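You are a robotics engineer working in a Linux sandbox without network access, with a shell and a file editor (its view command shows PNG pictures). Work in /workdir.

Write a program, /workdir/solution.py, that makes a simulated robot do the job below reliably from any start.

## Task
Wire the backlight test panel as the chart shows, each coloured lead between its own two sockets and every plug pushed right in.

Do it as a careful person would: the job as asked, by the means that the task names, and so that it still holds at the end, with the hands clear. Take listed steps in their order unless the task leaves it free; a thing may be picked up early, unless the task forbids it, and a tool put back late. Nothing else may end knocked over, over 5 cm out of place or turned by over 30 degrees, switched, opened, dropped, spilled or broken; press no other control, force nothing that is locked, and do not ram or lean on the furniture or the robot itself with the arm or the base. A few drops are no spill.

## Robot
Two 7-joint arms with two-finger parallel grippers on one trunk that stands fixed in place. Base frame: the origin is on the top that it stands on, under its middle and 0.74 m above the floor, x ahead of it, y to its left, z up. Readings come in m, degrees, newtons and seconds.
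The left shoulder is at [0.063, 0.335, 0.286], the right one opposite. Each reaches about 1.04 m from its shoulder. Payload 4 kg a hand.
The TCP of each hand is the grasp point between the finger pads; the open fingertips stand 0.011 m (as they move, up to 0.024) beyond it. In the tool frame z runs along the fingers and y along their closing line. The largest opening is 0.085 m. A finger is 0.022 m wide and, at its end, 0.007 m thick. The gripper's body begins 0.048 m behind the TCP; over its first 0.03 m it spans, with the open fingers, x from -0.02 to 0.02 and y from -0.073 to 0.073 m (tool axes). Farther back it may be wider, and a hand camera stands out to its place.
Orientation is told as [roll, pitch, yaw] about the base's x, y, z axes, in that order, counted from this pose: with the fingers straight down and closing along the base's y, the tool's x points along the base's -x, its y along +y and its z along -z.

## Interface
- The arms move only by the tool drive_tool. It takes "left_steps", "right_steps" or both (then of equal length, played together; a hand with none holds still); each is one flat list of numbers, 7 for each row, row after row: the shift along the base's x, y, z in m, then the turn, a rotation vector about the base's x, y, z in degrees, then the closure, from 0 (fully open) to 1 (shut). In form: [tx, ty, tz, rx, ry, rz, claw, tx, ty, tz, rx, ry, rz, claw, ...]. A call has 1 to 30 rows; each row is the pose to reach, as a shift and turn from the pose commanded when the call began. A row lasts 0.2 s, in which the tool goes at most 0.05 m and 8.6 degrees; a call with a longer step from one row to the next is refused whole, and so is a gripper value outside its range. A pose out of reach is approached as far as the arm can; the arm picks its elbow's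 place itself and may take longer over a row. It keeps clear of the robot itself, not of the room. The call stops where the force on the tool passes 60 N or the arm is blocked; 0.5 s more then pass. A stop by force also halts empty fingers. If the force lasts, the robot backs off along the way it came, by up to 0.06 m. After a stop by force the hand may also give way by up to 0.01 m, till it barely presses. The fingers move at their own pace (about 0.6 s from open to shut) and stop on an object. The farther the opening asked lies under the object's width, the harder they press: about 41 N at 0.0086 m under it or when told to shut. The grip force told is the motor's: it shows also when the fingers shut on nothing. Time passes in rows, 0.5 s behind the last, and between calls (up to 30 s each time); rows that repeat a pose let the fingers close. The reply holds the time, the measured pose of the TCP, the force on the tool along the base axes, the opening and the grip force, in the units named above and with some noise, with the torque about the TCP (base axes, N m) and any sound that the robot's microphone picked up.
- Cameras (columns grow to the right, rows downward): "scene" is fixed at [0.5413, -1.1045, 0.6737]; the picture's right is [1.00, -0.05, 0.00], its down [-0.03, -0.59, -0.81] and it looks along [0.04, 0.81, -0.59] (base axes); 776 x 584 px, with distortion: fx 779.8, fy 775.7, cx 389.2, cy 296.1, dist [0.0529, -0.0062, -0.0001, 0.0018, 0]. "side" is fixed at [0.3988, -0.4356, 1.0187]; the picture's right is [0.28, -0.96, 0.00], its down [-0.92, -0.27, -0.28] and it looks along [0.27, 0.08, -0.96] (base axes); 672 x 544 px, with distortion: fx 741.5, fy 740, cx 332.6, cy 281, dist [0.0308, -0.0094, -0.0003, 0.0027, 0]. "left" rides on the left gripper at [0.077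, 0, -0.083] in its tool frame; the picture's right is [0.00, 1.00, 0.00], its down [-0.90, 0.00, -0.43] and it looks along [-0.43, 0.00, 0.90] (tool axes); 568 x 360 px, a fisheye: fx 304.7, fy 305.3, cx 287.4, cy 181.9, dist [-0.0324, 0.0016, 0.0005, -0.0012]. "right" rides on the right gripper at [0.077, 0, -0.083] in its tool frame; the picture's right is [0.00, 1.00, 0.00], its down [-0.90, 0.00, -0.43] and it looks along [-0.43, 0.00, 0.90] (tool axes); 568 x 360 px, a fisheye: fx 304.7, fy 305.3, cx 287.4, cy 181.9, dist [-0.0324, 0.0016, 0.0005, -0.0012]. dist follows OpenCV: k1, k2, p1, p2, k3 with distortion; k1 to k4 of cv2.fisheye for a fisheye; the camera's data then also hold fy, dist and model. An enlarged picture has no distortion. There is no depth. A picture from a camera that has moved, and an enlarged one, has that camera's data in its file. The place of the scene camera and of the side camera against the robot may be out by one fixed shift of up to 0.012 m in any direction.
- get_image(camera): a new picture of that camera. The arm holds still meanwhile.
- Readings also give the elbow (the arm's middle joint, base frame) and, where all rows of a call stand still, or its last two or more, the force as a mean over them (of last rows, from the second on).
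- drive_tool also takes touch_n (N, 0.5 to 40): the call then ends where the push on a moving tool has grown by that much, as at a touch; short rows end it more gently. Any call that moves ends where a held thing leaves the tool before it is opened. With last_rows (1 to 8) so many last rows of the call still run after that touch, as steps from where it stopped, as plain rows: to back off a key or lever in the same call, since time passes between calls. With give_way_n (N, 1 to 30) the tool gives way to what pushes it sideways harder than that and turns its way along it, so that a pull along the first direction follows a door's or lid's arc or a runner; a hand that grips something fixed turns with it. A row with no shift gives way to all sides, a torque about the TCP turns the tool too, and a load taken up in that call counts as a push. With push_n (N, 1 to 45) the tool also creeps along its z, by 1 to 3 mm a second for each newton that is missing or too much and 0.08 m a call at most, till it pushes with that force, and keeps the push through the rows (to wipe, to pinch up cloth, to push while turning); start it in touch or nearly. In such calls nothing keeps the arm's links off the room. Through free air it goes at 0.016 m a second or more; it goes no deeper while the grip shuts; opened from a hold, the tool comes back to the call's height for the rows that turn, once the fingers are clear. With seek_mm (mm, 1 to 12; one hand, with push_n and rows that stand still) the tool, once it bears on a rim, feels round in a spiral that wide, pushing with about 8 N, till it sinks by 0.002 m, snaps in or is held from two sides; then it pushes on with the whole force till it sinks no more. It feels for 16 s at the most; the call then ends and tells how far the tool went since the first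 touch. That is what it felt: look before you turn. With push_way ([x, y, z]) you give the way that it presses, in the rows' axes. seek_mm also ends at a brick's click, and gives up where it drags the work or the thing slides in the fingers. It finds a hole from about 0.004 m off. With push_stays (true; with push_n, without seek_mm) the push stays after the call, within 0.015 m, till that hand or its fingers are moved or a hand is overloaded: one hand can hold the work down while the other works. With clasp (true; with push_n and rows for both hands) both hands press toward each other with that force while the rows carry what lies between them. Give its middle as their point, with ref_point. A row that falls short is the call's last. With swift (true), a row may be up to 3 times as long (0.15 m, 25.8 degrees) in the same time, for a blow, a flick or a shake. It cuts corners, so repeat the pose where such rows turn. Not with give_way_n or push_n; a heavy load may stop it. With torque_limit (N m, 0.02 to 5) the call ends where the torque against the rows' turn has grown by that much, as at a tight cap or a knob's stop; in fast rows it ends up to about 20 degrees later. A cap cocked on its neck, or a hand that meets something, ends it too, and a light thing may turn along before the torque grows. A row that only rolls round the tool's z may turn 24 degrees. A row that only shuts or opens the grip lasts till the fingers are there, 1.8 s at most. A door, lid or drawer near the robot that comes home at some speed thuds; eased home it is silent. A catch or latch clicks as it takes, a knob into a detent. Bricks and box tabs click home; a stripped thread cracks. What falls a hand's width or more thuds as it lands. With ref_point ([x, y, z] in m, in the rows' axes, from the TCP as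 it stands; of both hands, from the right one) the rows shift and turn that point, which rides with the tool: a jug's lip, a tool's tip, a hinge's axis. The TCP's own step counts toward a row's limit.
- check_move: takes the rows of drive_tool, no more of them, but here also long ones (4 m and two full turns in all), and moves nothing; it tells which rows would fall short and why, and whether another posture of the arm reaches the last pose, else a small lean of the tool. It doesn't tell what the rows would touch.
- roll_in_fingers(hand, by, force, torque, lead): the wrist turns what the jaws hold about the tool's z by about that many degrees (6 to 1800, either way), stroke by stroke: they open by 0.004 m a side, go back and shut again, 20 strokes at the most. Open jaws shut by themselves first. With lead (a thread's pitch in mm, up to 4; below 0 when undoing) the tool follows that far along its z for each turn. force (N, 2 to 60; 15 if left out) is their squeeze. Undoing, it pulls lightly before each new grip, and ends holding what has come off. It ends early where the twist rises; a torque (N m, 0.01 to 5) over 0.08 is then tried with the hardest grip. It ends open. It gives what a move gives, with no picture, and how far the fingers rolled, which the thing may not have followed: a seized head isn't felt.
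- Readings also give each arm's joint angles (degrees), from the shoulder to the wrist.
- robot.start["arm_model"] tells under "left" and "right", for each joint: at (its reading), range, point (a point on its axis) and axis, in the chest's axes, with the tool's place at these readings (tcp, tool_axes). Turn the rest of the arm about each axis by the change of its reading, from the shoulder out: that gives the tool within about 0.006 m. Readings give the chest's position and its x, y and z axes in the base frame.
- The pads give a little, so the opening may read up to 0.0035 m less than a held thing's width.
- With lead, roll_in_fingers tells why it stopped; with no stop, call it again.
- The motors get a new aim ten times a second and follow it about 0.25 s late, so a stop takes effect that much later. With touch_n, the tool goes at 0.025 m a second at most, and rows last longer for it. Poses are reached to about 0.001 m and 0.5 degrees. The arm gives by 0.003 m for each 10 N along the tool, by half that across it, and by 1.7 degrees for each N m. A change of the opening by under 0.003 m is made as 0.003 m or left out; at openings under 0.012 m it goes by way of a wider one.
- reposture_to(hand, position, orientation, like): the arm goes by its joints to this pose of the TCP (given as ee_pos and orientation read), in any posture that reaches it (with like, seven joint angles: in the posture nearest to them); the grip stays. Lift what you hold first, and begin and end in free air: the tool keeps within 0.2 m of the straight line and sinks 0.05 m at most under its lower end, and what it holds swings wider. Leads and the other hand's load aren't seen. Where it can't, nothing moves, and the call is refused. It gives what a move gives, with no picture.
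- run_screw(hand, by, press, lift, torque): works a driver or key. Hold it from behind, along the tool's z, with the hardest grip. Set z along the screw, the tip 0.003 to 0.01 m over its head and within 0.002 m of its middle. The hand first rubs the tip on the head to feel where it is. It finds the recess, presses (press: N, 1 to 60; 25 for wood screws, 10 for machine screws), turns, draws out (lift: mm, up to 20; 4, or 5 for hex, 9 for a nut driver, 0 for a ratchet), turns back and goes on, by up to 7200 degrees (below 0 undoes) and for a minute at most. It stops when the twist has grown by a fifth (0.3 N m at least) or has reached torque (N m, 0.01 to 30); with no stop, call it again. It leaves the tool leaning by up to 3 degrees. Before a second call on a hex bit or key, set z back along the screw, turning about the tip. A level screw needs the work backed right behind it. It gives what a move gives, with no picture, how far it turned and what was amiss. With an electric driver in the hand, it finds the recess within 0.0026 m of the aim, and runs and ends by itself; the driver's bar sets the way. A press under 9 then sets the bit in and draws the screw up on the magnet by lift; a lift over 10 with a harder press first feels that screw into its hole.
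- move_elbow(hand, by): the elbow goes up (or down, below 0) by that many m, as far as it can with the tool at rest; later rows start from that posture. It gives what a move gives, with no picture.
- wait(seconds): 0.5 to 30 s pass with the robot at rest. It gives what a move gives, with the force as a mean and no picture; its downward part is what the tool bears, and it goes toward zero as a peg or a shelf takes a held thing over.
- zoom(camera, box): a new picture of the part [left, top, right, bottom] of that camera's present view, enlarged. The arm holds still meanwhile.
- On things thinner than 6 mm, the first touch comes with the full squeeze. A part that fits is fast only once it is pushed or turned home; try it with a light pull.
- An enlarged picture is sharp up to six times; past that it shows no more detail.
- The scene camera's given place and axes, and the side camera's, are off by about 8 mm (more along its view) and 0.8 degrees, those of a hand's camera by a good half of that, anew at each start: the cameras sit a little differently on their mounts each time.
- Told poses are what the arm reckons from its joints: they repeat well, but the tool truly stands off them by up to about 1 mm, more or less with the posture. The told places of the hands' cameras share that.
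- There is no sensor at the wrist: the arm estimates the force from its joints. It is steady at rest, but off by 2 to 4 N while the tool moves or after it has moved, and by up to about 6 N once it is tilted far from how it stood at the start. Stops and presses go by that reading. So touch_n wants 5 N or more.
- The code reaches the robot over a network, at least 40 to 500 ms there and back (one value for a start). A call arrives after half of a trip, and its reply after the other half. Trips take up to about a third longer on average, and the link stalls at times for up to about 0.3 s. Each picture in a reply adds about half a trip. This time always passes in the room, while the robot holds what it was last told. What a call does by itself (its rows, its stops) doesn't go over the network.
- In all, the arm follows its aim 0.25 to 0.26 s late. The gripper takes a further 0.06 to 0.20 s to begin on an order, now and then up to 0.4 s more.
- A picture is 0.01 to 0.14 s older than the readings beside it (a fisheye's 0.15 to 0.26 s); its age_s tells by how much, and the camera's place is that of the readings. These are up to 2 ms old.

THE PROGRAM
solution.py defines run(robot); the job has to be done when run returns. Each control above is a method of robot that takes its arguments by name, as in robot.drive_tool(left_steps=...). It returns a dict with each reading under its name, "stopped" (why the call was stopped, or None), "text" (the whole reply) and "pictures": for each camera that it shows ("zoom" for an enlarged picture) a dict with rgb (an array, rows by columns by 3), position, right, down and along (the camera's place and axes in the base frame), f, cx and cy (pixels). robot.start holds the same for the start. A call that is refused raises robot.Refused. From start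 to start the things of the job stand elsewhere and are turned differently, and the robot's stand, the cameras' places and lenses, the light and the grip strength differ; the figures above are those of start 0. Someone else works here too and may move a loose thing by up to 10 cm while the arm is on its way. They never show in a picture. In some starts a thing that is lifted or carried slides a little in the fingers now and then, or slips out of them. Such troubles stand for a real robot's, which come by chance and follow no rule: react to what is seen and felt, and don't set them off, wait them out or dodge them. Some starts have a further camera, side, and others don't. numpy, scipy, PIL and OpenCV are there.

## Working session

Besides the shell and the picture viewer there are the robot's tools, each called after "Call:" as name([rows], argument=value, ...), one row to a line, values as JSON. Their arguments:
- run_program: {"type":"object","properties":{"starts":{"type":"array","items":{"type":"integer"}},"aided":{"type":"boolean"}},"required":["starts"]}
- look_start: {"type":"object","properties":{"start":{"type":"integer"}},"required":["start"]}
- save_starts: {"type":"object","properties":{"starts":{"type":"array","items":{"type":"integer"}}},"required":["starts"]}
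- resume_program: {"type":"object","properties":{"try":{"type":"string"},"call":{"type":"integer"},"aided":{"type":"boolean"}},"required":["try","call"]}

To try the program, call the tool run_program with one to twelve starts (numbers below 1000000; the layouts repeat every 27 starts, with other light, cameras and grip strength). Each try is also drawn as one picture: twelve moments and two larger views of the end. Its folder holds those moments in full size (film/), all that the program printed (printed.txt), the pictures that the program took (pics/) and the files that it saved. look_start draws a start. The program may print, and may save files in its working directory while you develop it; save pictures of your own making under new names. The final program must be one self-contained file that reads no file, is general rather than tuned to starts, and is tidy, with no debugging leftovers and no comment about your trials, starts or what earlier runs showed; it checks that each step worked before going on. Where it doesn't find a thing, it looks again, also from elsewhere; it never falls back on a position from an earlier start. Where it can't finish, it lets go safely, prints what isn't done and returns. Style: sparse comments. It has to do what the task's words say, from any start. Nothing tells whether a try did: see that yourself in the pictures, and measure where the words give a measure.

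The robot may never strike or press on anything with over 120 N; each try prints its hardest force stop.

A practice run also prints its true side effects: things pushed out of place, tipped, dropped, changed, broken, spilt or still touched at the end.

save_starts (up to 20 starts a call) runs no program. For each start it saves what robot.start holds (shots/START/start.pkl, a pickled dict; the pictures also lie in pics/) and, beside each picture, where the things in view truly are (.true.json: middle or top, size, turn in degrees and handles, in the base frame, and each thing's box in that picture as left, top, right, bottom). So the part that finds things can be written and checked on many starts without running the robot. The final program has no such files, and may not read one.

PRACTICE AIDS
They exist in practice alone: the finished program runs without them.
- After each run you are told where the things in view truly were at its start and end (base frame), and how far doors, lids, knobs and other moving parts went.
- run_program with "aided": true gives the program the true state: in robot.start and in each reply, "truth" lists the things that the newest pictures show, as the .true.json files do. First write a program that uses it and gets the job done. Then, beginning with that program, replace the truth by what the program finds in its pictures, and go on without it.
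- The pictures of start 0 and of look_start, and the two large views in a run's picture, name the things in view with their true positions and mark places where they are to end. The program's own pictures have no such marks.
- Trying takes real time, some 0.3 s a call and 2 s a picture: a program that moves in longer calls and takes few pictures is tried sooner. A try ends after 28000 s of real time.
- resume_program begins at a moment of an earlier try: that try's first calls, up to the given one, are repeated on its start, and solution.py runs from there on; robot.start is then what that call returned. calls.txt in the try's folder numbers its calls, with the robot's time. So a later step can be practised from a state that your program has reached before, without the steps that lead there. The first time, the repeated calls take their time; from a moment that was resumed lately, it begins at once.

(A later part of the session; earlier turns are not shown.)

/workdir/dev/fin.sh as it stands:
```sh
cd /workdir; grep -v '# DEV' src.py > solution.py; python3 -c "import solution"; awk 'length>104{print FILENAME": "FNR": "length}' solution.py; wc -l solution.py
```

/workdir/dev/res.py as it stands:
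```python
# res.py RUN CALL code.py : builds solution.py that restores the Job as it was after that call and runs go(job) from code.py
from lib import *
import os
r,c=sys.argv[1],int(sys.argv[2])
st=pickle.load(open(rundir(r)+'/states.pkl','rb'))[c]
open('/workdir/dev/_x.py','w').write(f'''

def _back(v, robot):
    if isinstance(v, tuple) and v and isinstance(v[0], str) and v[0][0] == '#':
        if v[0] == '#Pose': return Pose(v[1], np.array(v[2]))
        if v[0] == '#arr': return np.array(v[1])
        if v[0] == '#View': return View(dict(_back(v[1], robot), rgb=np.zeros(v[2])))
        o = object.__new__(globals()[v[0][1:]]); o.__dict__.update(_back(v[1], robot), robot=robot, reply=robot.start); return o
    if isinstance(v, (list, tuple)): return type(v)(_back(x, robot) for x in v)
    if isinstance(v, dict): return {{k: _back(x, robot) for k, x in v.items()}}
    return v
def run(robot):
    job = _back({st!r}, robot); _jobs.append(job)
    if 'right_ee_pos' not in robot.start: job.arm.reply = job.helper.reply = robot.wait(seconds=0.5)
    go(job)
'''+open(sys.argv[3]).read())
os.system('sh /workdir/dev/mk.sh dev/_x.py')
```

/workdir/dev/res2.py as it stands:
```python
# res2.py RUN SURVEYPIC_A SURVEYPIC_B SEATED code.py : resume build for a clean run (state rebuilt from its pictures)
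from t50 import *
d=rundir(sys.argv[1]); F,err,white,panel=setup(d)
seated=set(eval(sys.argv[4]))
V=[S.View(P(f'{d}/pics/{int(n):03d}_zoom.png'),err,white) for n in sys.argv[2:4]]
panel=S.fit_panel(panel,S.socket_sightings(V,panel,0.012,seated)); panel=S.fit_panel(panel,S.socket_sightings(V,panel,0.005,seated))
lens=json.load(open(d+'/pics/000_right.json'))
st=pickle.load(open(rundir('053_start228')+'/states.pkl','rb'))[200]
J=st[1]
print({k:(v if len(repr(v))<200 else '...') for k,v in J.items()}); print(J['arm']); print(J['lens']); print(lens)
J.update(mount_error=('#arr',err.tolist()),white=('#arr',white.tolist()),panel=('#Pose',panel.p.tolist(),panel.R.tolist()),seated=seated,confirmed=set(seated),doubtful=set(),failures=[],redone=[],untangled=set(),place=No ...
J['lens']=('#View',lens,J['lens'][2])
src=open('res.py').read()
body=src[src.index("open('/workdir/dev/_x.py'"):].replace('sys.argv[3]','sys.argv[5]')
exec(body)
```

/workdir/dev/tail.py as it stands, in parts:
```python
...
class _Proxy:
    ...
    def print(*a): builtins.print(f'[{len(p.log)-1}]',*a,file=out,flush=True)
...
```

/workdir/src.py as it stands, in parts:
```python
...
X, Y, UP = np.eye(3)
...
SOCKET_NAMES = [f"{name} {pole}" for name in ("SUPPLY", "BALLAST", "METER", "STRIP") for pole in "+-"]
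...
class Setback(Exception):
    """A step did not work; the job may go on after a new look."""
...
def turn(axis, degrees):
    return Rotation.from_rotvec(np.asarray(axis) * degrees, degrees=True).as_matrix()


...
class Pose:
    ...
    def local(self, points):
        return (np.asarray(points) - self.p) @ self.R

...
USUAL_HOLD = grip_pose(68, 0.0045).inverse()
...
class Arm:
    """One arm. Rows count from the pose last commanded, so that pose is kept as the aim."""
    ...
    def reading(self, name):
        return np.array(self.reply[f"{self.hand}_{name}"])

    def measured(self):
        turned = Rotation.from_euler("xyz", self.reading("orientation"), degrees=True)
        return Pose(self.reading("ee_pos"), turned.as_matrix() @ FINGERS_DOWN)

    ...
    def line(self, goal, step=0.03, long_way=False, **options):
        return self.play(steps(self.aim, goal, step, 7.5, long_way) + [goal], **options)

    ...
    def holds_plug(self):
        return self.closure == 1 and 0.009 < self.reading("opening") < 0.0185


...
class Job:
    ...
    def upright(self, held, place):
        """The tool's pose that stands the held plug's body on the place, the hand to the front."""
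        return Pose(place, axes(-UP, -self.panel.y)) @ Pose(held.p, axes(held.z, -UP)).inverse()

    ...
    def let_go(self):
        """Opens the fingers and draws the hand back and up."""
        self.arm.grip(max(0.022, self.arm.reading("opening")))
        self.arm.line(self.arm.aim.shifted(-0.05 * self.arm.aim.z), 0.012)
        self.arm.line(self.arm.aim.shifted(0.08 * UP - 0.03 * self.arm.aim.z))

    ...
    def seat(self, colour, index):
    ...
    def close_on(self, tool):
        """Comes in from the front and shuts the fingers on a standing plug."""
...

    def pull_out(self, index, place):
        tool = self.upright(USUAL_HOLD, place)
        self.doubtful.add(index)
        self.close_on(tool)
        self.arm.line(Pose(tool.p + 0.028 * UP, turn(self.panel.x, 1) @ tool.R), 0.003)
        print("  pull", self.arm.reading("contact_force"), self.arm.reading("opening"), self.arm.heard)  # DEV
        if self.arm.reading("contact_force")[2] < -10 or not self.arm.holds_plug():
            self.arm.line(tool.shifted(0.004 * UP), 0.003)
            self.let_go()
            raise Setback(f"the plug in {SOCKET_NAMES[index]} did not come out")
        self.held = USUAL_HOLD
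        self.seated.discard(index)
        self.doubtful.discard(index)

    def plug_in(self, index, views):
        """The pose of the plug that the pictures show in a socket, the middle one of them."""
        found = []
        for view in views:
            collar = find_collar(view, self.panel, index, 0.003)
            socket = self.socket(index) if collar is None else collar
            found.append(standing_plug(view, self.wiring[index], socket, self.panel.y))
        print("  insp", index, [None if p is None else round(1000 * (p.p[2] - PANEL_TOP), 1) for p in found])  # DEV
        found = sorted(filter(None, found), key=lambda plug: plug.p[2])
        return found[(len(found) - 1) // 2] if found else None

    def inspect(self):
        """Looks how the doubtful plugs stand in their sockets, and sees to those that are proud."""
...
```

```bash
cd /workdir; grep -n -A16 'def pull_out' src.py | cut -c1-140; python3 - <<'E'
s=open('src.py').read()
a=s.index('    def pull_out(self, index, place):'); b=s.index('    def plug_in(self, index, views):')
s=s[:a]+'''    def pull_out(self, index, place):
        tool = self.upright(USUAL_HOLD, place)
        self.doubtful.add(index)
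        self.close_on(tool)
        if not any(self.tug(tool, lean) for lean in (1, -1)):
            self.let_go()
            self.unpressed.add(index)
            raise Setback(f"the plug in {SOCKET_NAMES[index]} did not come out")
        self.held = USUAL_HOLD
        self.seated.discard(index)
        self.doubtful.discard(index)

    def tug(self, tool, lean):
        """Draws the held plug up, and goes back if the panel comes along; tells whether it is out."""
        for rise in np.arange(0.008, 0.03, 0.004):
            self.arm.line(Pose(tool.p + rise * UP, turn(self.panel.x, lean) @ tool.R), 0.003)
            fast = self.arm.reading("contact_force")[2] < -10
            if fast and self.arm.measured().p[2] > tool.p[2] + 0.004:
                break
        if fast:
            self.arm.line(tool, 0.002)
        return not fast and self.arm.holds_plug()

'''+s[b:]
open('src.py','w').write(s)
E
cd dev; cat > p3.py <<'E'
def go(job):
    arm=job.arm; job.unpressed=set()
    arm.closure=1; arm.aim=arm.measured(); arm.heard=''; arm.still=False
    job.seated.add(6); job.redone=[6]
    _note=Arm.note
    def note(self,reply,goal):
        r=_note(self,reply,goal); tag=job.robot.log[-1][1]; tr=''
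        if 'tug' in tag or 'let_go' in tag:
            tr=[(t['name'][:9],t['centre'][2]) for t in job.robot.get_image(camera='right')['truth'] if 'panel' in t['name'] or 'yellow ban' in t['name']]
        if 'look' not in tag: print(tag[-20:],'F',(job.panel.R.T@self.reading('contact_force')).round(),'p',(1000*job.panel.local(self.measured().p)).round(1),self.reading('opening'),reply.get('heard',''),reply['stopped'] or '',tr)
        return r
    Arm.note=note
    _co=Job.close_on
    def once(self,tool): Job.close_on=_co
    Job.close_on=once
    try:
        job.pull_out(6,(arm.aim@USUAL_HOLD).p); job.seat('yellow',6)
    except Setback as e: print(e)
    job.inspect(); job.inspect()
E
python3 res2.py 058_start267 178 179 '[3]' p3.py >/dev/null
```

```text
1245:    def pull_out(self, index, place):
1246-        tool = self.upright(USUAL_HOLD, place)
1247-        self.doubtful.add(index)
1248-        self.close_on(tool)
1249-        self.arm.line(Pose(tool.p + 0.028 * UP, turn(self.panel.x, 1) @ tool.R), 0.003)
1250-        print("  pull", self.arm.reading("contact_force"), self.arm.reading("opening"), self.arm.heard)  # DEV
1251-        if self.arm.reading("contact_force")[2] < -10 or not self.arm.holds_plug():
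1252-            self.arm.line(tool.shifted(0.004 * UP), 0.003)
1253-            self.let_go()
1254-            raise Setback(f"the plug in {SOCKET_NAMES[index]} did not come out")
1255-        self.held = USUAL_HOLD
1256-        self.seated.discard(index)
1257-        self.doubtful.discard(index)
1258-
1259-    def plug_in(self, index, views):
1260-        """The pose of the plug that the pictures show in a socket, the middle one of them."""
1261-        found = []
```

Call:
resume_program(try="058_start267", call=210, aided=true)

```text
start 267: the program ran to its end; ended at 305 s after 47 calls; force stops 0; side effects: none; picture: runs/062_start267/film.png
truly, at the start (base frame, m): red patch lead middle [0.501, -0.333, 0.004]; red banana plug middle [0.388, -0.195, 0.006], turned -165.0 degrees; red banana plug middle [0.611, -0.474, 0.006], turned 80.0 degrees; yellow patch lead middle [0.765, -0.389, 0.003]; yellow banana plug middle [0.607, -0.305, 0.006], turned -179.0 degrees; yellow banana plug middle [0.923, -0.472, 0.006], turned 154.0 degrees; green patch lead middle [0.644, -0.487, 0.005]; green banana plug middle [0.477, -0.476, 0.006], turned 45.0 degrees; green banana plug middle [0.802, -0.565, 0.006], turned -145.0 degrees; blue patch lead middle [0.547, -0.386, 0.003]; blue banana plug middle [0.387, -0.307, 0.006], turned 168.0 degrees; blue banana plug middle [0.707, -0.465, 0.006], turned 165.0 degrees
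truly, at the end (base frame, m): red patch lead middle [0.501, -0.333, 0.004]; red banana plug middle [0.388, -0.195, 0.006], turned -165.0 degrees; red banana plug middle [0.611, -0.474, 0.006], turned 73.0 degrees; yellow patch lead middle [0.732, -0.358, 0.132]; yellow banana plug middle [0.671, -0.276, 0.054], turned 45.0 degrees; yellow banana plug middle [0.781, -0.387, 0.054], turned 136.0 degrees; green patch lead middle [0.648, -0.484, 0.006]; green banana plug middle [0.477, -0.476, 0.006], turned 45.0 degrees; green banana plug middle [0.804, -0.564, 0.006], turned -155.0 degrees; blue patch lead middle [0.547, -0.386, 0.003]; blue banana plug middle [0.387, -0.307, 0.006], turned 168.0 degrees; blue banana plug middle [0.707, -0.465, 0.006], turned 165.0 degrees; green lithium cell middle [0.906, -0.654, 0.038], turned -70.0 degrees; green lithium cell middle [0.937, -0.623, 0.038], turned -33.0 degrees; green lithium cell middle [0.931, -0.68, 0.038], turned -46.0 degrees; green lithium cell middle [0.962, -0.648, 0.038], turned -59.0 degrees
```

```bash
cd /workdir && cut -c1-200 runs/062_start267/out.txt | sed 's/  */ /g'; sh dev/fin.sh
```

```text
[2] t/<genexpr>/tug/line F [ 1. -3. -15.] p [127.5 -22.4 72.7] 0.0119 [('yellow ba', 0.055), ('yellow ba', 0.06), ('backlight', 0.03)]
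[4] t/<genexpr>/tug/line F [ -0. -0. -18.] p [126.5 -23.1 79.2] 0.0119 [('yellow ba', 0.058), ('yellow ba', 0.066), ('backlight', 0.033)]
[6] t/<genexpr>/tug/line F [-0. -4. 9.] p [128. -21.9 77.4] 0.0119 [('yellow ba', 0.054), ('yellow ba', 0.064), ('backlight', 0.028)]
[8] t/<genexpr>/tug/line F [ 3. 0. -1.] p [128.2 -21. 78. ] 0.0119 [('yellow ba', 0.054), ('yellow ba', 0.064), ('backlight', 0.028)]
[10] t/<genexpr>/tug/line F [ 1. -0. 1.] p [128.2 -22.4 83.1] 0.0119 [('yellow ba', 0.054), ('yellow ba', 0.07), ('backlight', 0.028)]
[12] t/<genexpr>/tug/line F [ 2. -1. -0.] p [128.3 -22.6 87.3] 0.0119 [('yellow ba', 0.054), ('yellow ba', 0.074), ('backlight', 0.028)]
[14] t/<genexpr>/tug/line F [ 1. -1. -0.] p [128.5 -22.4 90.9] 0.0119 [('yellow ba', 0.054), ('yellow ba', 0.077), ('backlight', 0.028)]
[16] t/<genexpr>/tug/line F [ 1. -1. -1.] p [128.5 -22.4 95.1] 0.0119 [('yellow ba', 0.054), ('yellow ba', 0.082), ('backlight', 0.028)]
[18] t/<genexpr>/tug/line F [ 1. -2. -0.] p [128.2 -22.4 98.7] 0.0119 [('yellow ba', 0.054), ('yellow ba', 0.085), ('backlight', 0.028)]
[19] go/seat/aim_at/line F [ 0. -3. 1.] p [128.2 -18.7 96.2] 0.0119 
[21] held 1.0 [-1.2 0.3 -0.4] [ 0. -0.3 -0.9] 0.0119
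[21] hole [-0.5 1. 0. ]
[22] go/seat/sweep F [ 2. -1. 2.] p [124.9 -22.8 84.4] 0.0119 
[23] go/seat/sweep F [1. 1. 0.] p [127.7 -42.8 85. ] 0.0119 
[24] go/seat/sweep F [ 2. -1. 1.] p [128.4 -22.5 92.7] 0.0119 
[25] go/seat/aim_at/line F [ 2. -0. 1.] p [128.5 -20.4 96. ] 0.0119 
[27] held 1.0 [-0.1 0.3 0.1] [ 0.1 0.2 -0.8] 0.0119
[27] hole [-0. 0.8 0. ]
[28] go/seat/enter/line F [ 1. -0. 3.] p [128.5 -22.8 86.5] 0.0119 
[29] go/seat/enter/line F [-2. -2. 11.] p [128.2 -21.7 77.8] 0.0119 
[29] enter [-0.1 0.7 10.7] 
[29] enter [-0.1 0.7 10.7] 
[30] seat/press_home/line F [-1. -2. 9.] p [128.2 -21.8 74. ] 0.0119 
[31] seat/press_home/line F [-2. -3. 12.] p [128. -21.6 73.2] 0.0119 
[32] seat/press_home/line F [-3. -4. 17.] p [128.1 -21.6 72.1] 0.0119 
[33] seat/press_home/line F [-4. -4. 21.] p [128.2 -21.4 71.2] 0.0119 
[34] seat/press_home/line F [-4. -4. 22.] p [128.2 -21.6 68.5] 0.0119 
[35] seat/press_home/line F [-6. -5. 25.] p [127.9 -21.7 66.7] 0.0119 snap 
[36] seat/press_home/line F [-7. -7. 31.] p [127.9 -21.7 66.6] 0.0119 
[37] seat/press_home/line F [-0. -1. 3.] p [127.9 -21.7 66.6] 0.0119 
[39] go/seat/let_go/grip F [-0. -2. 3.] p [127.7 -21.7 66.6] 0.0219 [('yellow ba', 0.054), ('yellow ba', 0.054), ('backlight', 0.028)]
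[41] go/seat/let_go/line F [ 1. -1. 1.] p [128.3 -68.7 85.8] 0.0219 [('yellow ba', 0.054), ('yellow ba', 0.054), ('backlight', 0.028)]
[43] go/seat/let_go/line F [ 2. -2. 0.] p [128.1 -96.3 176.7] 0.0219 [('yellow ba', 0.054), ('yellow ba', 0.054), ('backlight', 0.028)]
[47] insp 6 [np.float64(-0.1)]
1399 solution.py
```

```bash
cd /workdir && cp src.py dev/src_v13.py && sh dev/fin.sh && grep -c -i -E "truth|pickle|DEV" solution.py; md5sum solution.py
```

```text
1399 solution.py
0
26a68c37fd1ce8e46be34dd60676e6ff  solution.py
```

Call:
run_program(starts=[276,277,269,279,254,255], aided=false)

```text
start 276: the program ran to its end; ended at 718 s after 564 calls; force stops 0; side effects: none; picture: runs/063_start276/film.png
truly, at the start (base frame, m): red patch lead middle [0.722, -0.446, 0.003]; red banana plug middle [0.582, -0.336, 0.006], turned 109.0 degrees; red banana plug middle [0.862, -0.557, 0.006], turned 121.0 degrees; yellow patch lead middle [0.603, -0.234, 0.003]; yellow banana plug middle [0.517, -0.077, 0.006], turned 119.0 degrees; yellow banana plug middle [0.69, -0.39, 0.006], turned 111.0 degrees; green patch lead middle [0.529, -0.382, 0.003]; green banana plug middle [0.419, -0.241, 0.006], turned 90.0 degrees; green banana plug middle [0.639, -0.522, 0.006], turned 83.0 degrees; blue patch lead middle [0.605, -0.432, 0.003]; blue banana plug middle [0.484, -0.3, 0.006], turned -148.0 degrees; blue banana plug middle [0.728, -0.561, 0.006], turned 145.0 degrees
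truly, at the end (base frame, m): red patch lead middle [0.634, -0.218, 0.089]; red banana plug middle [0.565, -0.175, 0.054], turned -136.0 degrees; red banana plug middle [0.637, -0.244, 0.054], turned -137.0 degrees; yellow patch lead middle [0.721, -0.297, 0.079]; yellow banana plug middle [0.781, -0.383, 0.054], turned 50.0 degrees; yellow banana plug middle [0.669, -0.274, 0.054], turned -133.0 degrees; green patch lead middle [0.762, -0.332, 0.133]; green banana plug middle [0.71, -0.313, 0.054], turned 135.0 degrees; green banana plug middle [0.813, -0.413, 0.054], turned -135.0 degrees; blue patch lead middle [0.688, -0.273, 0.13]; blue banana plug middle [0.597, -0.205, 0.054], turned 48.0 degrees; blue banana plug middle [0.741, -0.344, 0.054], turned 137.0 degrees; green lithium cell middle [0.906, -0.654, 0.038], turned -70.0 degrees; green lithium cell middle [0.937, -0.623, 0.038], turned -33.0 degrees; green lithium cell middle [0.931, -0.68, 0.038], turned -46.0 degrees; green lithium cell middle [0.962, -0.648, 0.038], turned -59.0 degrees
Trying again: a yellow plug did not come up freely.
Trying again: a yellow plug has moved.
All four leads are wired as the chart shows.

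start 277: the program ran to its end; ended at 741 s after 497 calls; force stops 0; side effects: none; picture: runs/063_start277/film.png
truly, at the start (base frame, m): red patch lead middle [0.595, -0.433, 0.003]; red banana plug middle [0.463, -0.312, 0.006], turned 123.0 degrees; red banana plug middle [0.726, -0.554, 0.006], turned 129.0 degrees; yellow patch lead middle [0.741, -0.381, 0.002]; yellow banana plug middle [0.584, -0.295, 0.006], turned 129.0 degrees; yellow banana plug middle [0.897, -0.467, 0.007], turned 152.0 degrees; green patch lead middle [0.5, -0.433, 0.003]; green banana plug middle [0.376, -0.304, 0.006], turned 120.0 degrees; green banana plug middle [0.624, -0.561, 0.006], turned 116.0 degrees; blue patch lead middle [0.565, -0.306, 0.003]; blue banana plug middle [0.438, -0.182, 0.006], turned 159.0 degrees; blue banana plug middle [0.692, -0.431, 0.006], turned 169.0 degrees; backlight test panel middle [0.718, -0.272, 0.028], turned -45.0 degrees
truly, at the end (base frame, m): red patch lead middle [0.65, -0.196, 0.133]; red banana plug middle [0.575, -0.172, 0.054], turned 47.0 degrees; red banana plug middle [0.645, -0.243, 0.054], turned 134.0 degrees; yellow patch lead middle [0.741, -0.326, 0.113]; yellow banana plug middle [0.676, -0.275, 0.054], turned 134.0 degrees; yellow banana plug middle [0.785, -0.387, 0.054], turned -135.0 degrees; green patch lead middle [0.763, -0.341, 0.139]; green banana plug middle [0.715, -0.315, 0.054], turned 134.0 degrees; green banana plug middle [0.816, -0.418, 0.054], turned -136.0 degrees; blue patch lead middle [0.7, -0.268, 0.128]; blue banana plug middle [0.606, -0.203, 0.054], turned 44.0 degrees; blue banana plug middle [0.746, -0.346, 0.054], turned -136.0 degrees; green lithium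 cell middle [0.906, -0.654, 0.038], turned -70.0 degrees; green lithium cell middle [0.937, -0.623, 0.038], turned -33.0 degrees; green lithium cell middle [0.931, -0.68, 0.038], turned -46.0 degrees; green lithium cell middle [0.962, -0.648, 0.038], turned -59.0 degrees
Trying again: a yellow plug did not come up freely.
All four leads are wired as the chart shows.

start 269: the program ran to its end; ended at 616 s after 518 calls; force stops 0; side effects: none; picture: runs/063_start269/film.png
truly, at the start (base frame, m): red patch lead middle [0.53, -0.338, 0.003]; red banana plug middle [0.426, -0.193, 0.006], turned 112.0 degrees; red banana plug middle [0.634, -0.484, 0.006], turned 117.0 degrees; yellow patch lead middle [0.629, -0.358, 0.003]; yellow banana plug middle [0.505, -0.23, 0.006], turned 159.0 degrees; yellow banana plug middle [0.752, -0.487, 0.006], turned 163.0 degrees; green patch lead middle [0.521, -0.43, 0.003]; green banana plug middle [0.403, -0.295, 0.006], turned 117.0 degrees; green banana plug middle [0.638, -0.564, 0.006], turned 113.0 degrees; blue patch lead middle [0.584, -0.278, 0.004]; blue banana plug middle [0.505, -0.118, 0.008], turned 116.0 degrees; blue banana plug middle [0.665, -0.438, 0.006], turned -82.0 degrees
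truly, at the end (base frame, m): red patch lead middle [0.631, -0.202, 0.144]; red banana plug middle [0.569, -0.174, 0.054], turned 44.0 degrees; red banana plug middle [0.637, -0.247, 0.054], turned 134.0 degrees; yellow patch lead middle [0.743, -0.332, 0.14]; yellow banana plug middle [0.667, -0.279, 0.054], turned 43.0 degrees; yellow banana plug middle [0.773, -0.394, 0.054], turned -137.0 degrees; green patch lead middle [0.742, -0.353, 0.14]; green banana plug middle [0.705, -0.32, 0.054], turned 132.0 degrees; green banana plug middle [0.803, -0.426, 0.054], turned -136.0 degrees; blue patch lead middle [0.689, -0.253, 0.121]; blue banana plug middle [0.599, -0.206, 0.054], turned 45.0 degrees; blue banana plug middle [0.735, -0.353, 0.054], turned -138.0 degrees; green lithium cell middle [0.906, -0.654, 0.038], turned -70.0 degrees; green lithium cell middle [0.937, -0.623, 0.038], turned -33.0 degrees; green lithium cell middle [0.931, -0.68, 0.038], turned -46.0 degrees; green lithium cell middle [0.962, -0.648, 0.038], turned -59.0 degrees
Trying again: the fingers missed a blue plug.
All four leads are wired as the chart shows.

start 279: the program ran to its end; ended at 667 s after 442 calls; force stops 0; side effects: none; picture: runs/063_start279/film.png
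truly, at the start (base frame, m): red patch lead middle [0.589, -0.406, 0.003]; red banana plug middle [0.461, -0.299, 0.006], turned -24.0 degrees; red banana plug middle [0.696, -0.542, 0.006], turned -20.0 degrees; yellow patch lead middle [0.585, -0.291, 0.003]; yellow banana plug middle [0.458, -0.182, 0.006], turned 43.0 degrees; yellow banana plug middle [0.703, -0.405, 0.006], turned 47.0 degrees; green patch lead middle [0.515, -0.331, 0.003]; green banana plug middle [0.403, -0.195, 0.006], turned 64.0 degrees; green banana plug middle [0.639, -0.454, 0.006], turned -40.0 degrees; blue patch lead middle [0.565, -0.28, 0.004]; blue banana plug middle [0.474, -0.126, 0.006], turned 77.0 degrees; blue banana plug middle [0.66, -0.432, 0.006], turned 143.0 degrees
truly, at the end (base frame, m): red patch lead middle [0.62, -0.223, 0.143]; red banana plug middle [0.562, -0.17, 0.054], turned 135.0 degrees; red banana plug middle [0.632, -0.241, 0.054], turned 60.0 degrees; yellow patch lead middle [0.732, -0.298, 0.133]; yellow banana plug middle [0.663, -0.273, 0.054], turned 134.0 degrees; yellow banana plug middle [0.772, -0.384, 0.054], turned -137.0 degrees; green patch lead middle [0.759, -0.329, 0.132]; green banana plug middle [0.803, -0.416, 0.054], turned 45.0 degrees; green banana plug middle [0.703, -0.312, 0.054], turned -136.0 degrees; blue patch lead middle [0.687, -0.267, 0.127]; blue banana plug middle [0.593, -0.201, 0.054], turned 44.0 degrees; blue banana plug middle [0.733, -0.344, 0.054], turned -136.0 degrees; green lithium cell middle [0.906, -0.654, 0.038], turned -70.0 degrees; green lithium cell middle [0.937, -0.623, 0.038], turned -33.0 degrees; green lithium cell middle [0.931, -0.68, 0.038], turned -46.0 degrees; green lithium cell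 middle [0.962, -0.648, 0.038], turned -59.0 degrees
All four leads are wired as the chart shows.

start 254: the program ran to its end; ended at 611 s after 407 calls; force stops 0; side effects: none; picture: runs/063_start254/film.png
truly, at the start (base frame, m): red patch lead middle [0.513, -0.414, 0.003]; red banana plug middle [0.391, -0.284, 0.006], turned 119.0 degrees; red banana plug middle [0.635, -0.545, 0.006], turned 124.0 degrees; yellow patch lead middle [0.609, -0.355, 0.003]; yellow banana plug middle [0.483, -0.229, 0.006], turned 153.0 degrees; yellow banana plug middle [0.734, -0.482, 0.006], turned 160.0 degrees; green patch lead middle [0.504, -0.517, 0.003]; green banana plug middle [0.373, -0.396, 0.006], turned 123.0 degrees; green banana plug middle [0.634, -0.639, 0.006], turned 119.0 degrees; blue patch lead middle [0.652, -0.452, 0.003]; blue banana plug middle [0.519, -0.332, 0.006], turned 162.0 degrees; blue banana plug middle [0.784, -0.572, 0.006], turned 170.0 degrees; backlight test panel middle [0.718, -0.343, 0.028], turned -45.0 degrees
truly, at the end (base frame, m): red patch lead middle [0.655, -0.273, 0.103]; red banana plug middle [0.575, -0.243, 0.054], turned 45.0 degrees; red banana plug middle [0.646, -0.313, 0.054], turned 135.0 degrees; yellow patch lead middle [0.757, -0.365, 0.098]; yellow banana plug middle [0.677, -0.344, 0.054], turned 45.0 degrees; yellow banana plug middle [0.787, -0.455, 0.054], turned -45.0 degrees; green patch lead middle [0.759, -0.415, 0.14]; green banana plug middle [0.716, -0.384, 0.054], turned 135.0 degrees; green banana plug middle [0.818, -0.486, 0.054], turned -135.0 degrees; blue patch lead middle [0.7, -0.323, 0.127]; blue banana plug middle [0.606, -0.274, 0.054], turned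 45.0 degrees; blue banana plug middle [0.747, -0.415, 0.054], turned -135.0 degrees; green lithium cell middle [0.906, -0.725, 0.038], turned -70.0 degrees; green lithium cell middle [0.937, -0.694, 0.038], turned -33.0 degrees; green lithium cell middle [0.931, -0.75, 0.038], turned -46.0 degrees; green lithium cell middle [0.962, -0.719, 0.038], turned -59.0 degrees
All four leads are wired as the chart shows.

start 255: the program ran to its end; ended at 550 s after 401 calls; force stops 0; side effects: none; picture: runs/063_start255/film.png
truly, at the start (base frame, m): red patch lead middle [0.505, -0.406, 0.003]; red banana plug middle [0.406, -0.258, 0.006], turned 108.0 degrees; red banana plug middle [0.6, -0.556, 0.006], turned 108.0 degrees; yellow patch lead middle [0.631, -0.408, 0.003]; yellow banana plug middle [0.505, -0.282, 0.006], turned 153.0 degrees; yellow banana plug middle [0.757, -0.534, 0.006], turned 160.0 degrees; green patch lead middle [0.601, -0.512, 0.003]; green banana plug middle [0.478, -0.382, 0.006], turned 120.0 degrees; green banana plug middle [0.719, -0.646, 0.006], turned 119.0 degrees; blue patch lead middle [0.678, -0.509, 0.003]; blue banana plug middle [0.552, -0.383, 0.006], turned 159.0 degrees; blue banana plug middle [0.804, -0.635, 0.006], turned 167.0 degrees
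truly, at the end (base frame, m): red patch lead middle [0.637, -0.305, 0.084]; red banana plug middle [0.568, -0.259, 0.054], turned 45.0 degrees; red banana plug middle [0.639, -0.329, 0.054], turned -134.0 degrees; yellow patch lead middle [0.746, -0.396, 0.138]; yellow banana plug middle [0.671, -0.36, 0.054], turned 46.0 degrees; yellow banana plug middle [0.782, -0.469, 0.054], turned -131.0 degrees; green patch lead middle [0.754, -0.427, 0.14]; green banana plug middle [0.71, -0.399, 0.054], turned 135.0 degrees; green banana plug middle [0.813, -0.5, 0.054], turned -135.0 degrees; blue patch lead middle [0.692, -0.356, 0.126]; blue banana plug middle [0.599, -0.289, 0.054], turned 45.0 degrees; blue banana plug middle [0.742, -0.43, 0.054], turned -135.0 degrees; green lithium cell middle [0.906, -0.725, 0.038], turned -70.0 degrees; green lithium cell middle [0.937, -0.694, 0.038], turned -33.0 degrees; green lithium cell middle [0.931, -0.75, 0.038], turned -46.0 degrees; green lithium cell middle [0.962, -0.719, 0.038], turned -59.0 degrees
All four leads are wired as the chart shows.
```

```bash
cd /workdir && md5sum solution.py
```

```text
26a68c37fd1ce8e46be34dd60676e6ff  solution.py
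```

Call:
run_program(starts=[294,298,248,251,280,263], aided=false)

```text
start 294: the program ran to its end; ended at 791 s after 499 calls; force stops 0; side effects: none; picture: runs/064_start294/film.png
truly, at the start (base frame, m): red patch lead middle [0.501, -0.333, 0.004]; red banana plug middle [0.388, -0.195, 0.006], turned -165.0 degrees; red banana plug middle [0.611, -0.474, 0.006], turned 80.0 degrees; yellow patch lead middle [0.765, -0.389, 0.003]; yellow banana plug middle [0.607, -0.305, 0.006], turned -179.0 degrees; yellow banana plug middle [0.923, -0.472, 0.006], turned 154.0 degrees; green patch lead middle [0.644, -0.487, 0.005]; green banana plug middle [0.477, -0.476, 0.006], turned 45.0 degrees; green banana plug middle [0.802, -0.565, 0.006], turned -145.0 degrees; blue patch lead middle [0.547, -0.386, 0.003]; blue banana plug middle [0.387, -0.307, 0.006], turned 168.0 degrees; blue banana plug middle [0.707, -0.465, 0.006], turned 165.0 degrees
truly, at the end (base frame, m): red patch lead middle [0.623, -0.197, 0.148]; red banana plug middle [0.568, -0.175, 0.054], turned 45.0 degrees; red banana plug middle [0.639, -0.245, 0.054], turned -134.0 degrees; yellow patch lead middle [0.755, -0.341, 0.13]; yellow banana plug middle [0.67, -0.276, 0.054], turned 47.0 degrees; yellow banana plug middle [0.781, -0.386, 0.054], turned -135.0 degrees; green patch lead middle [0.75, -0.347, 0.139]; green banana plug middle [0.71, -0.315, 0.054], turned 134.0 degrees; green banana plug middle [0.813, -0.417, 0.054], turned -135.0 degrees; blue patch lead middle [0.66, -0.26, 0.11]; blue banana plug middle [0.599, -0.206, 0.054], turned 135.0 degrees; blue banana plug middle [0.741, -0.346, 0.054], turned -134.0 degrees; green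 lithium cell middle [0.906, -0.654, 0.038], turned -70.0 degrees; green lithium cell middle [0.937, -0.623, 0.038], turned -33.0 degrees; green lithium cell middle [0.931, -0.68, 0.038], turned -46.0 degrees; green lithium cell middle [0.962, -0.648, 0.038], turned -59.0 degrees
Trying again: a yellow plug did not come up freely.
All four leads are wired as the chart shows.

start 298: the program ran to its end; ended at 564 s after 466 calls; force stops 0; side effects: none; picture: runs/064_start298/film.png
truly, at the start (base frame, m): red patch lead middle [0.693, -0.445, 0.003]; red banana plug middle [0.566, -0.319, 0.006], turned 119.0 degrees; red banana plug middle [0.82, -0.57, 0.006], turned 126.0 degrees; yellow patch lead middle [0.609, -0.27, 0.003]; yellow banana plug middle [0.503, -0.127, 0.008], turned 127.0 degrees; yellow banana plug middle [0.714, -0.414, 0.006], turned 120.0 degrees; green patch lead middle [0.611, -0.483, 0.003]; green banana plug middle [0.478, -0.364, 0.006], turned 115.0 degrees; green banana plug middle [0.744, -0.602, 0.006], turned 142.0 degrees; blue patch lead middle [0.587, -0.417, 0.003]; blue banana plug middle [0.511, -0.255, 0.006], turned 133.0 degrees; blue banana plug middle [0.662, -0.579, 0.006], turned -66.0 degrees; backlight test panel middle [0.718, -0.272, 0.028], turned -45.0 degrees
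truly, at the end (base frame, m): red patch lead middle [0.615, -0.229, 0.078]; red banana plug middle [0.571, -0.175, 0.054], turned -45.0 degrees; red banana plug middle [0.643, -0.244, 0.054], turned -135.0 degrees; yellow patch lead middle [0.758, -0.311, 0.135]; yellow banana plug middle [0.675, -0.275, 0.054], turned 47.0 degrees; yellow banana plug middle [0.787, -0.383, 0.054], turned -135.0 degrees; green patch lead middle [0.751, -0.337, 0.11]; green banana plug middle [0.715, -0.314, 0.054], turned 135.0 degrees; green banana plug middle [0.819, -0.414, 0.054], turned -133.0 degrees; blue patch lead middle [0.688, -0.281, 0.133]; blue banana plug middle [0.603, -0.205, 0.054], turned 47.0 degrees; blue banana plug middle [0.747, -0.344, 0.054], turned 137.0 degrees; green lithium cell middle [0.906, -0.654, 0.038], turned -70.0 degrees; green lithium cell middle [0.937, -0.623, 0.038], turned -33.0 degrees; green lithium cell middle [0.931, -0.68, 0.038], turned -46.0 degrees; green lithium cell middle [0.962, -0.648, 0.038], turned -59.0 degrees
All four leads are wired as the chart shows.

start 248: the program ran to its end; ended at 520 s after 415 calls; force stops 0; side effects: none; picture: runs/064_start248/film.png
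truly, at the start (base frame, m): red patch lead middle [0.53, -0.338, 0.003]; red banana plug middle [0.415, -0.204, 0.006], turned 120.0 degrees; red banana plug middle [0.641, -0.477, 0.006], turned 119.0 degrees; yellow patch lead middle [0.594, -0.298, 0.003]; yellow banana plug middle [0.478, -0.162, 0.006], turned 149.0 degrees; yellow banana plug middle [0.709, -0.435, 0.006], turned 157.0 degrees; green patch lead middle [0.583, -0.497, 0.003]; green banana plug middle [0.456, -0.372, 0.006], turned 121.0 degrees; green banana plug middle [0.711, -0.622, 0.006], turned 117.0 degrees; blue patch lead middle [0.636, -0.405, 0.003]; blue banana plug middle [0.492, -0.298, 0.006], turned -74.0 degrees; blue banana plug middle [0.775, -0.517, 0.006], turned 164.0 degrees
truly, at the end (base frame, m): red patch lead middle [0.638, -0.203, 0.138]; red banana plug middle [0.572, -0.194, 0.054], turned 47.0 degrees; red banana plug middle [0.646, -0.262, 0.054], turned -133.0 degrees; yellow patch lead middle [0.759, -0.309, 0.103]; yellow banana plug middle [0.678, -0.291, 0.054], turned 48.0 degrees; yellow banana plug middle [0.793, -0.397, 0.054], turned -42.0 degrees; green patch lead middle [0.765, -0.356, 0.139]; green banana plug middle [0.719, -0.329, 0.054], turned 136.0 degrees; green banana plug middle [0.825, -0.427, 0.054], turned -132.0 degrees; blue patch lead middle [0.701, -0.271, 0.128]; blue banana plug middle [0.605, -0.224, 0.054], turned 48.0 degrees; blue banana plug middle [0.752, -0.359, 0.054], turned -133.0 degrees; green lithium cell middle [0.906, -0.654, 0.038], turned -70.0 degrees; green lithium cell middle [0.937, -0.623, 0.038], turned -33.0 degrees; green lithium cell middle [0.931, -0.68, 0.038], turned -46.0 degrees; green lithium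 cell middle [0.962, -0.648, 0.038], turned -59.0 degrees
All four leads are wired as the chart shows.

start 251: the program ran to its end; ended at 636 s after 432 calls; force stops 0; side effects: none; picture: runs/064_start251/film.png
truly, at the start (base frame, m): red patch lead middle [0.575, -0.4, 0.004]; red banana plug middle [0.455, -0.268, 0.006], turned -47.0 degrees; red banana plug middle [0.696, -0.532, 0.006], turned 101.0 degrees; yellow patch lead middle [0.625, -0.322, 0.003]; yellow banana plug middle [0.514, -0.182, 0.006], turned 147.0 degrees; yellow banana plug middle [0.736, -0.461, 0.006], turned 153.0 degrees; green patch lead middle [0.506, -0.326, 0.003]; green banana plug middle [0.427, -0.166, 0.006], turned 110.0 degrees; green banana plug middle [0.584, -0.486, 0.006], turned 85.0 degrees; blue patch lead middle [0.668, -0.424, 0.003]; blue banana plug middle [0.543, -0.296, 0.006], turned 158.0 degrees; blue banana plug middle [0.792, -0.552, 0.006], turned 166.0 degrees; backlight test panel middle [0.744, -0.312, 0.028], turned -45.0 degrees
truly, at the end (base frame, m): red patch lead middle [0.677, -0.232, 0.13]; red banana plug middle [0.601, -0.213, 0.054], turned 48.0 degrees; red banana plug middle [0.672, -0.283, 0.054], turned 136.0 degrees; yellow patch lead middle [0.783, -0.334, 0.104]; yellow banana plug middle [0.703, -0.314, 0.054], turned 47.0 degrees; yellow banana plug middle [0.814, -0.424, 0.054], turned -42.0 degrees; green patch lead middle [0.797, -0.4, 0.15]; green banana plug middle [0.743, -0.353, 0.054], turned 45.0 degrees; green banana plug middle [0.845, -0.455, 0.054], turned -135.0 degrees; blue patch lead middle [0.73, -0.294, 0.123]; blue banana plug middle [0.632, -0.244, 0.054], turned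 45.0 degrees; blue banana plug middle [0.774, -0.385, 0.054], turned -135.0 degrees; green lithium cell middle [0.906, -0.654, 0.038], turned -70.0 degrees; green lithium cell middle [0.937, -0.623, 0.038], turned -33.0 degrees; green lithium cell middle [0.931, -0.68, 0.038], turned -46.0 degrees; green lithium cell middle [0.962, -0.648, 0.038], turned -59.0 degrees
All four leads are wired as the chart shows.

start 280: the program ran to its end; ended at 570 s after 434 calls; force stops 0; side effects: none; picture: runs/064_start280/film.png
truly, at the start (base frame, m): red patch lead middle [0.511, -0.441, 0.004]; red banana plug middle [0.385, -0.32, 0.006], turned -133.0 degrees; red banana plug middle [0.641, -0.559, 0.006], turned 95.0 degrees; yellow patch lead middle [0.646, -0.413, 0.003]; yellow banana plug middle [0.518, -0.288, 0.006], turned 154.0 degrees; yellow banana plug middle [0.773, -0.538, 0.006], turned 160.0 degrees; green patch lead middle [0.575, -0.537, 0.004]; green banana plug middle [0.443, -0.422, 0.006], turned 113.0 degrees; green banana plug middle [0.701, -0.659, 0.006], turned -128.0 degrees; blue patch lead middle [0.593, -0.474, 0.003]; blue banana plug middle [0.465, -0.349, 0.006], turned 160.0 degrees; blue banana plug middle [0.72, -0.599, 0.006], turned 168.0 degrees; backlight test panel middle [0.711, -0.342, 0.028], turned -46.0 degrees
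truly, at the end (base frame, m): red patch lead middle [0.633, -0.283, 0.142]; red banana plug middle [0.639, -0.312, 0.054], turned -45.0 degrees; red banana plug middle [0.569, -0.24, 0.054], turned -135.0 degrees; yellow patch lead middle [0.75, -0.391, 0.138]; yellow banana plug middle [0.67, -0.343, 0.054], turned 44.0 degrees; yellow banana plug middle [0.779, -0.455, 0.054], turned -135.0 degrees; green patch lead middle [0.749, -0.413, 0.139]; green banana plug middle [0.709, -0.383, 0.054], turned 134.0 degrees; green banana plug middle [0.809, -0.486, 0.054], turned -136.0 degrees; blue patch lead middle [0.687, -0.343, 0.131]; blue banana plug middle [0.6, -0.271, 0.054], turned 45.0 degrees; blue banana plug middle [0.739, -0.415, 0.054], turned 135.0 degrees; green lithium cell middle [0.906, -0.725, 0.038], turned -70.0 degrees; green lithium cell middle [0.937, -0.694, 0.038], turned -33.0 degrees; green lithium cell middle [0.931, -0.75, 0.038], turned -46.0 degrees; green lithium cell middle [0.962, -0.719, 0.038], turned -59.0 degrees
All four leads are wired as the chart shows.

start 263: the program ran to its end; ended at 616 s after 401 calls; force stops 0; side effects: none; picture: runs/064_start263/film.png
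truly, at the start (base frame, m): red patch lead middle [0.553, -0.48, 0.003]; red banana plug middle [0.426, -0.36, 0.006], turned 141.0 degrees; red banana plug middle [0.675, -0.606, 0.006], turned 149.0 degrees; yellow patch lead middle [0.6, -0.395, 0.003]; yellow banana plug middle [0.473, -0.269, 0.006], turned 154.0 degrees; yellow banana plug middle [0.726, -0.521, 0.006], turned 160.0 degrees; green patch lead middle [0.486, -0.43, 0.004]; green banana plug middle [0.336, -0.335, 0.006], turned 168.0 degrees; green banana plug middle [0.634, -0.53, 0.006], turned 10.0 degrees; blue patch lead middle [0.623, -0.479, 0.003]; blue banana plug middle [0.5, -0.349, 0.006], turned 157.0 degrees; blue banana plug middle [0.745, -0.609, 0.006], turned 166.0 degrees
truly, at the end (base frame, m): red patch lead middle [0.615, -0.237, 0.122]; red banana plug middle [0.534, -0.22, 0.054], turned 46.0 degrees; red banana plug middle [0.607, -0.289, 0.054], turned 136.0 degrees; yellow patch lead middle [0.717, -0.369, 0.141]; yellow banana plug middle [0.638, -0.319, 0.054], turned 46.0 degrees; yellow banana plug middle [0.751, -0.427, 0.054], turned -133.0 degrees; green patch lead middle [0.717, -0.391, 0.141]; green banana plug middle [0.679, -0.358, 0.054], turned 135.0 degrees; green banana plug middle [0.783, -0.457, 0.054], turned -133.0 degrees; blue patch lead middle [0.659, -0.318, 0.126]; blue banana plug middle [0.566, -0.25, 0.054], turned 47.0 degrees; blue banana plug middle [0.711, -0.388, 0.054], turned 138.0 degrees; green lithium cell middle [0.906, -0.725, 0.038], turned -70.0 degrees; green lithium cell middle [0.937, -0.694, 0.038], turned -33.0 degrees; backlight test panel middle [0.679, -0.317, 0.028], turned -44.0 degrees; green lithium cell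 middle [0.931, -0.75, 0.038], turned -46.0 degrees
All four leads are wired as the chart shows.
```

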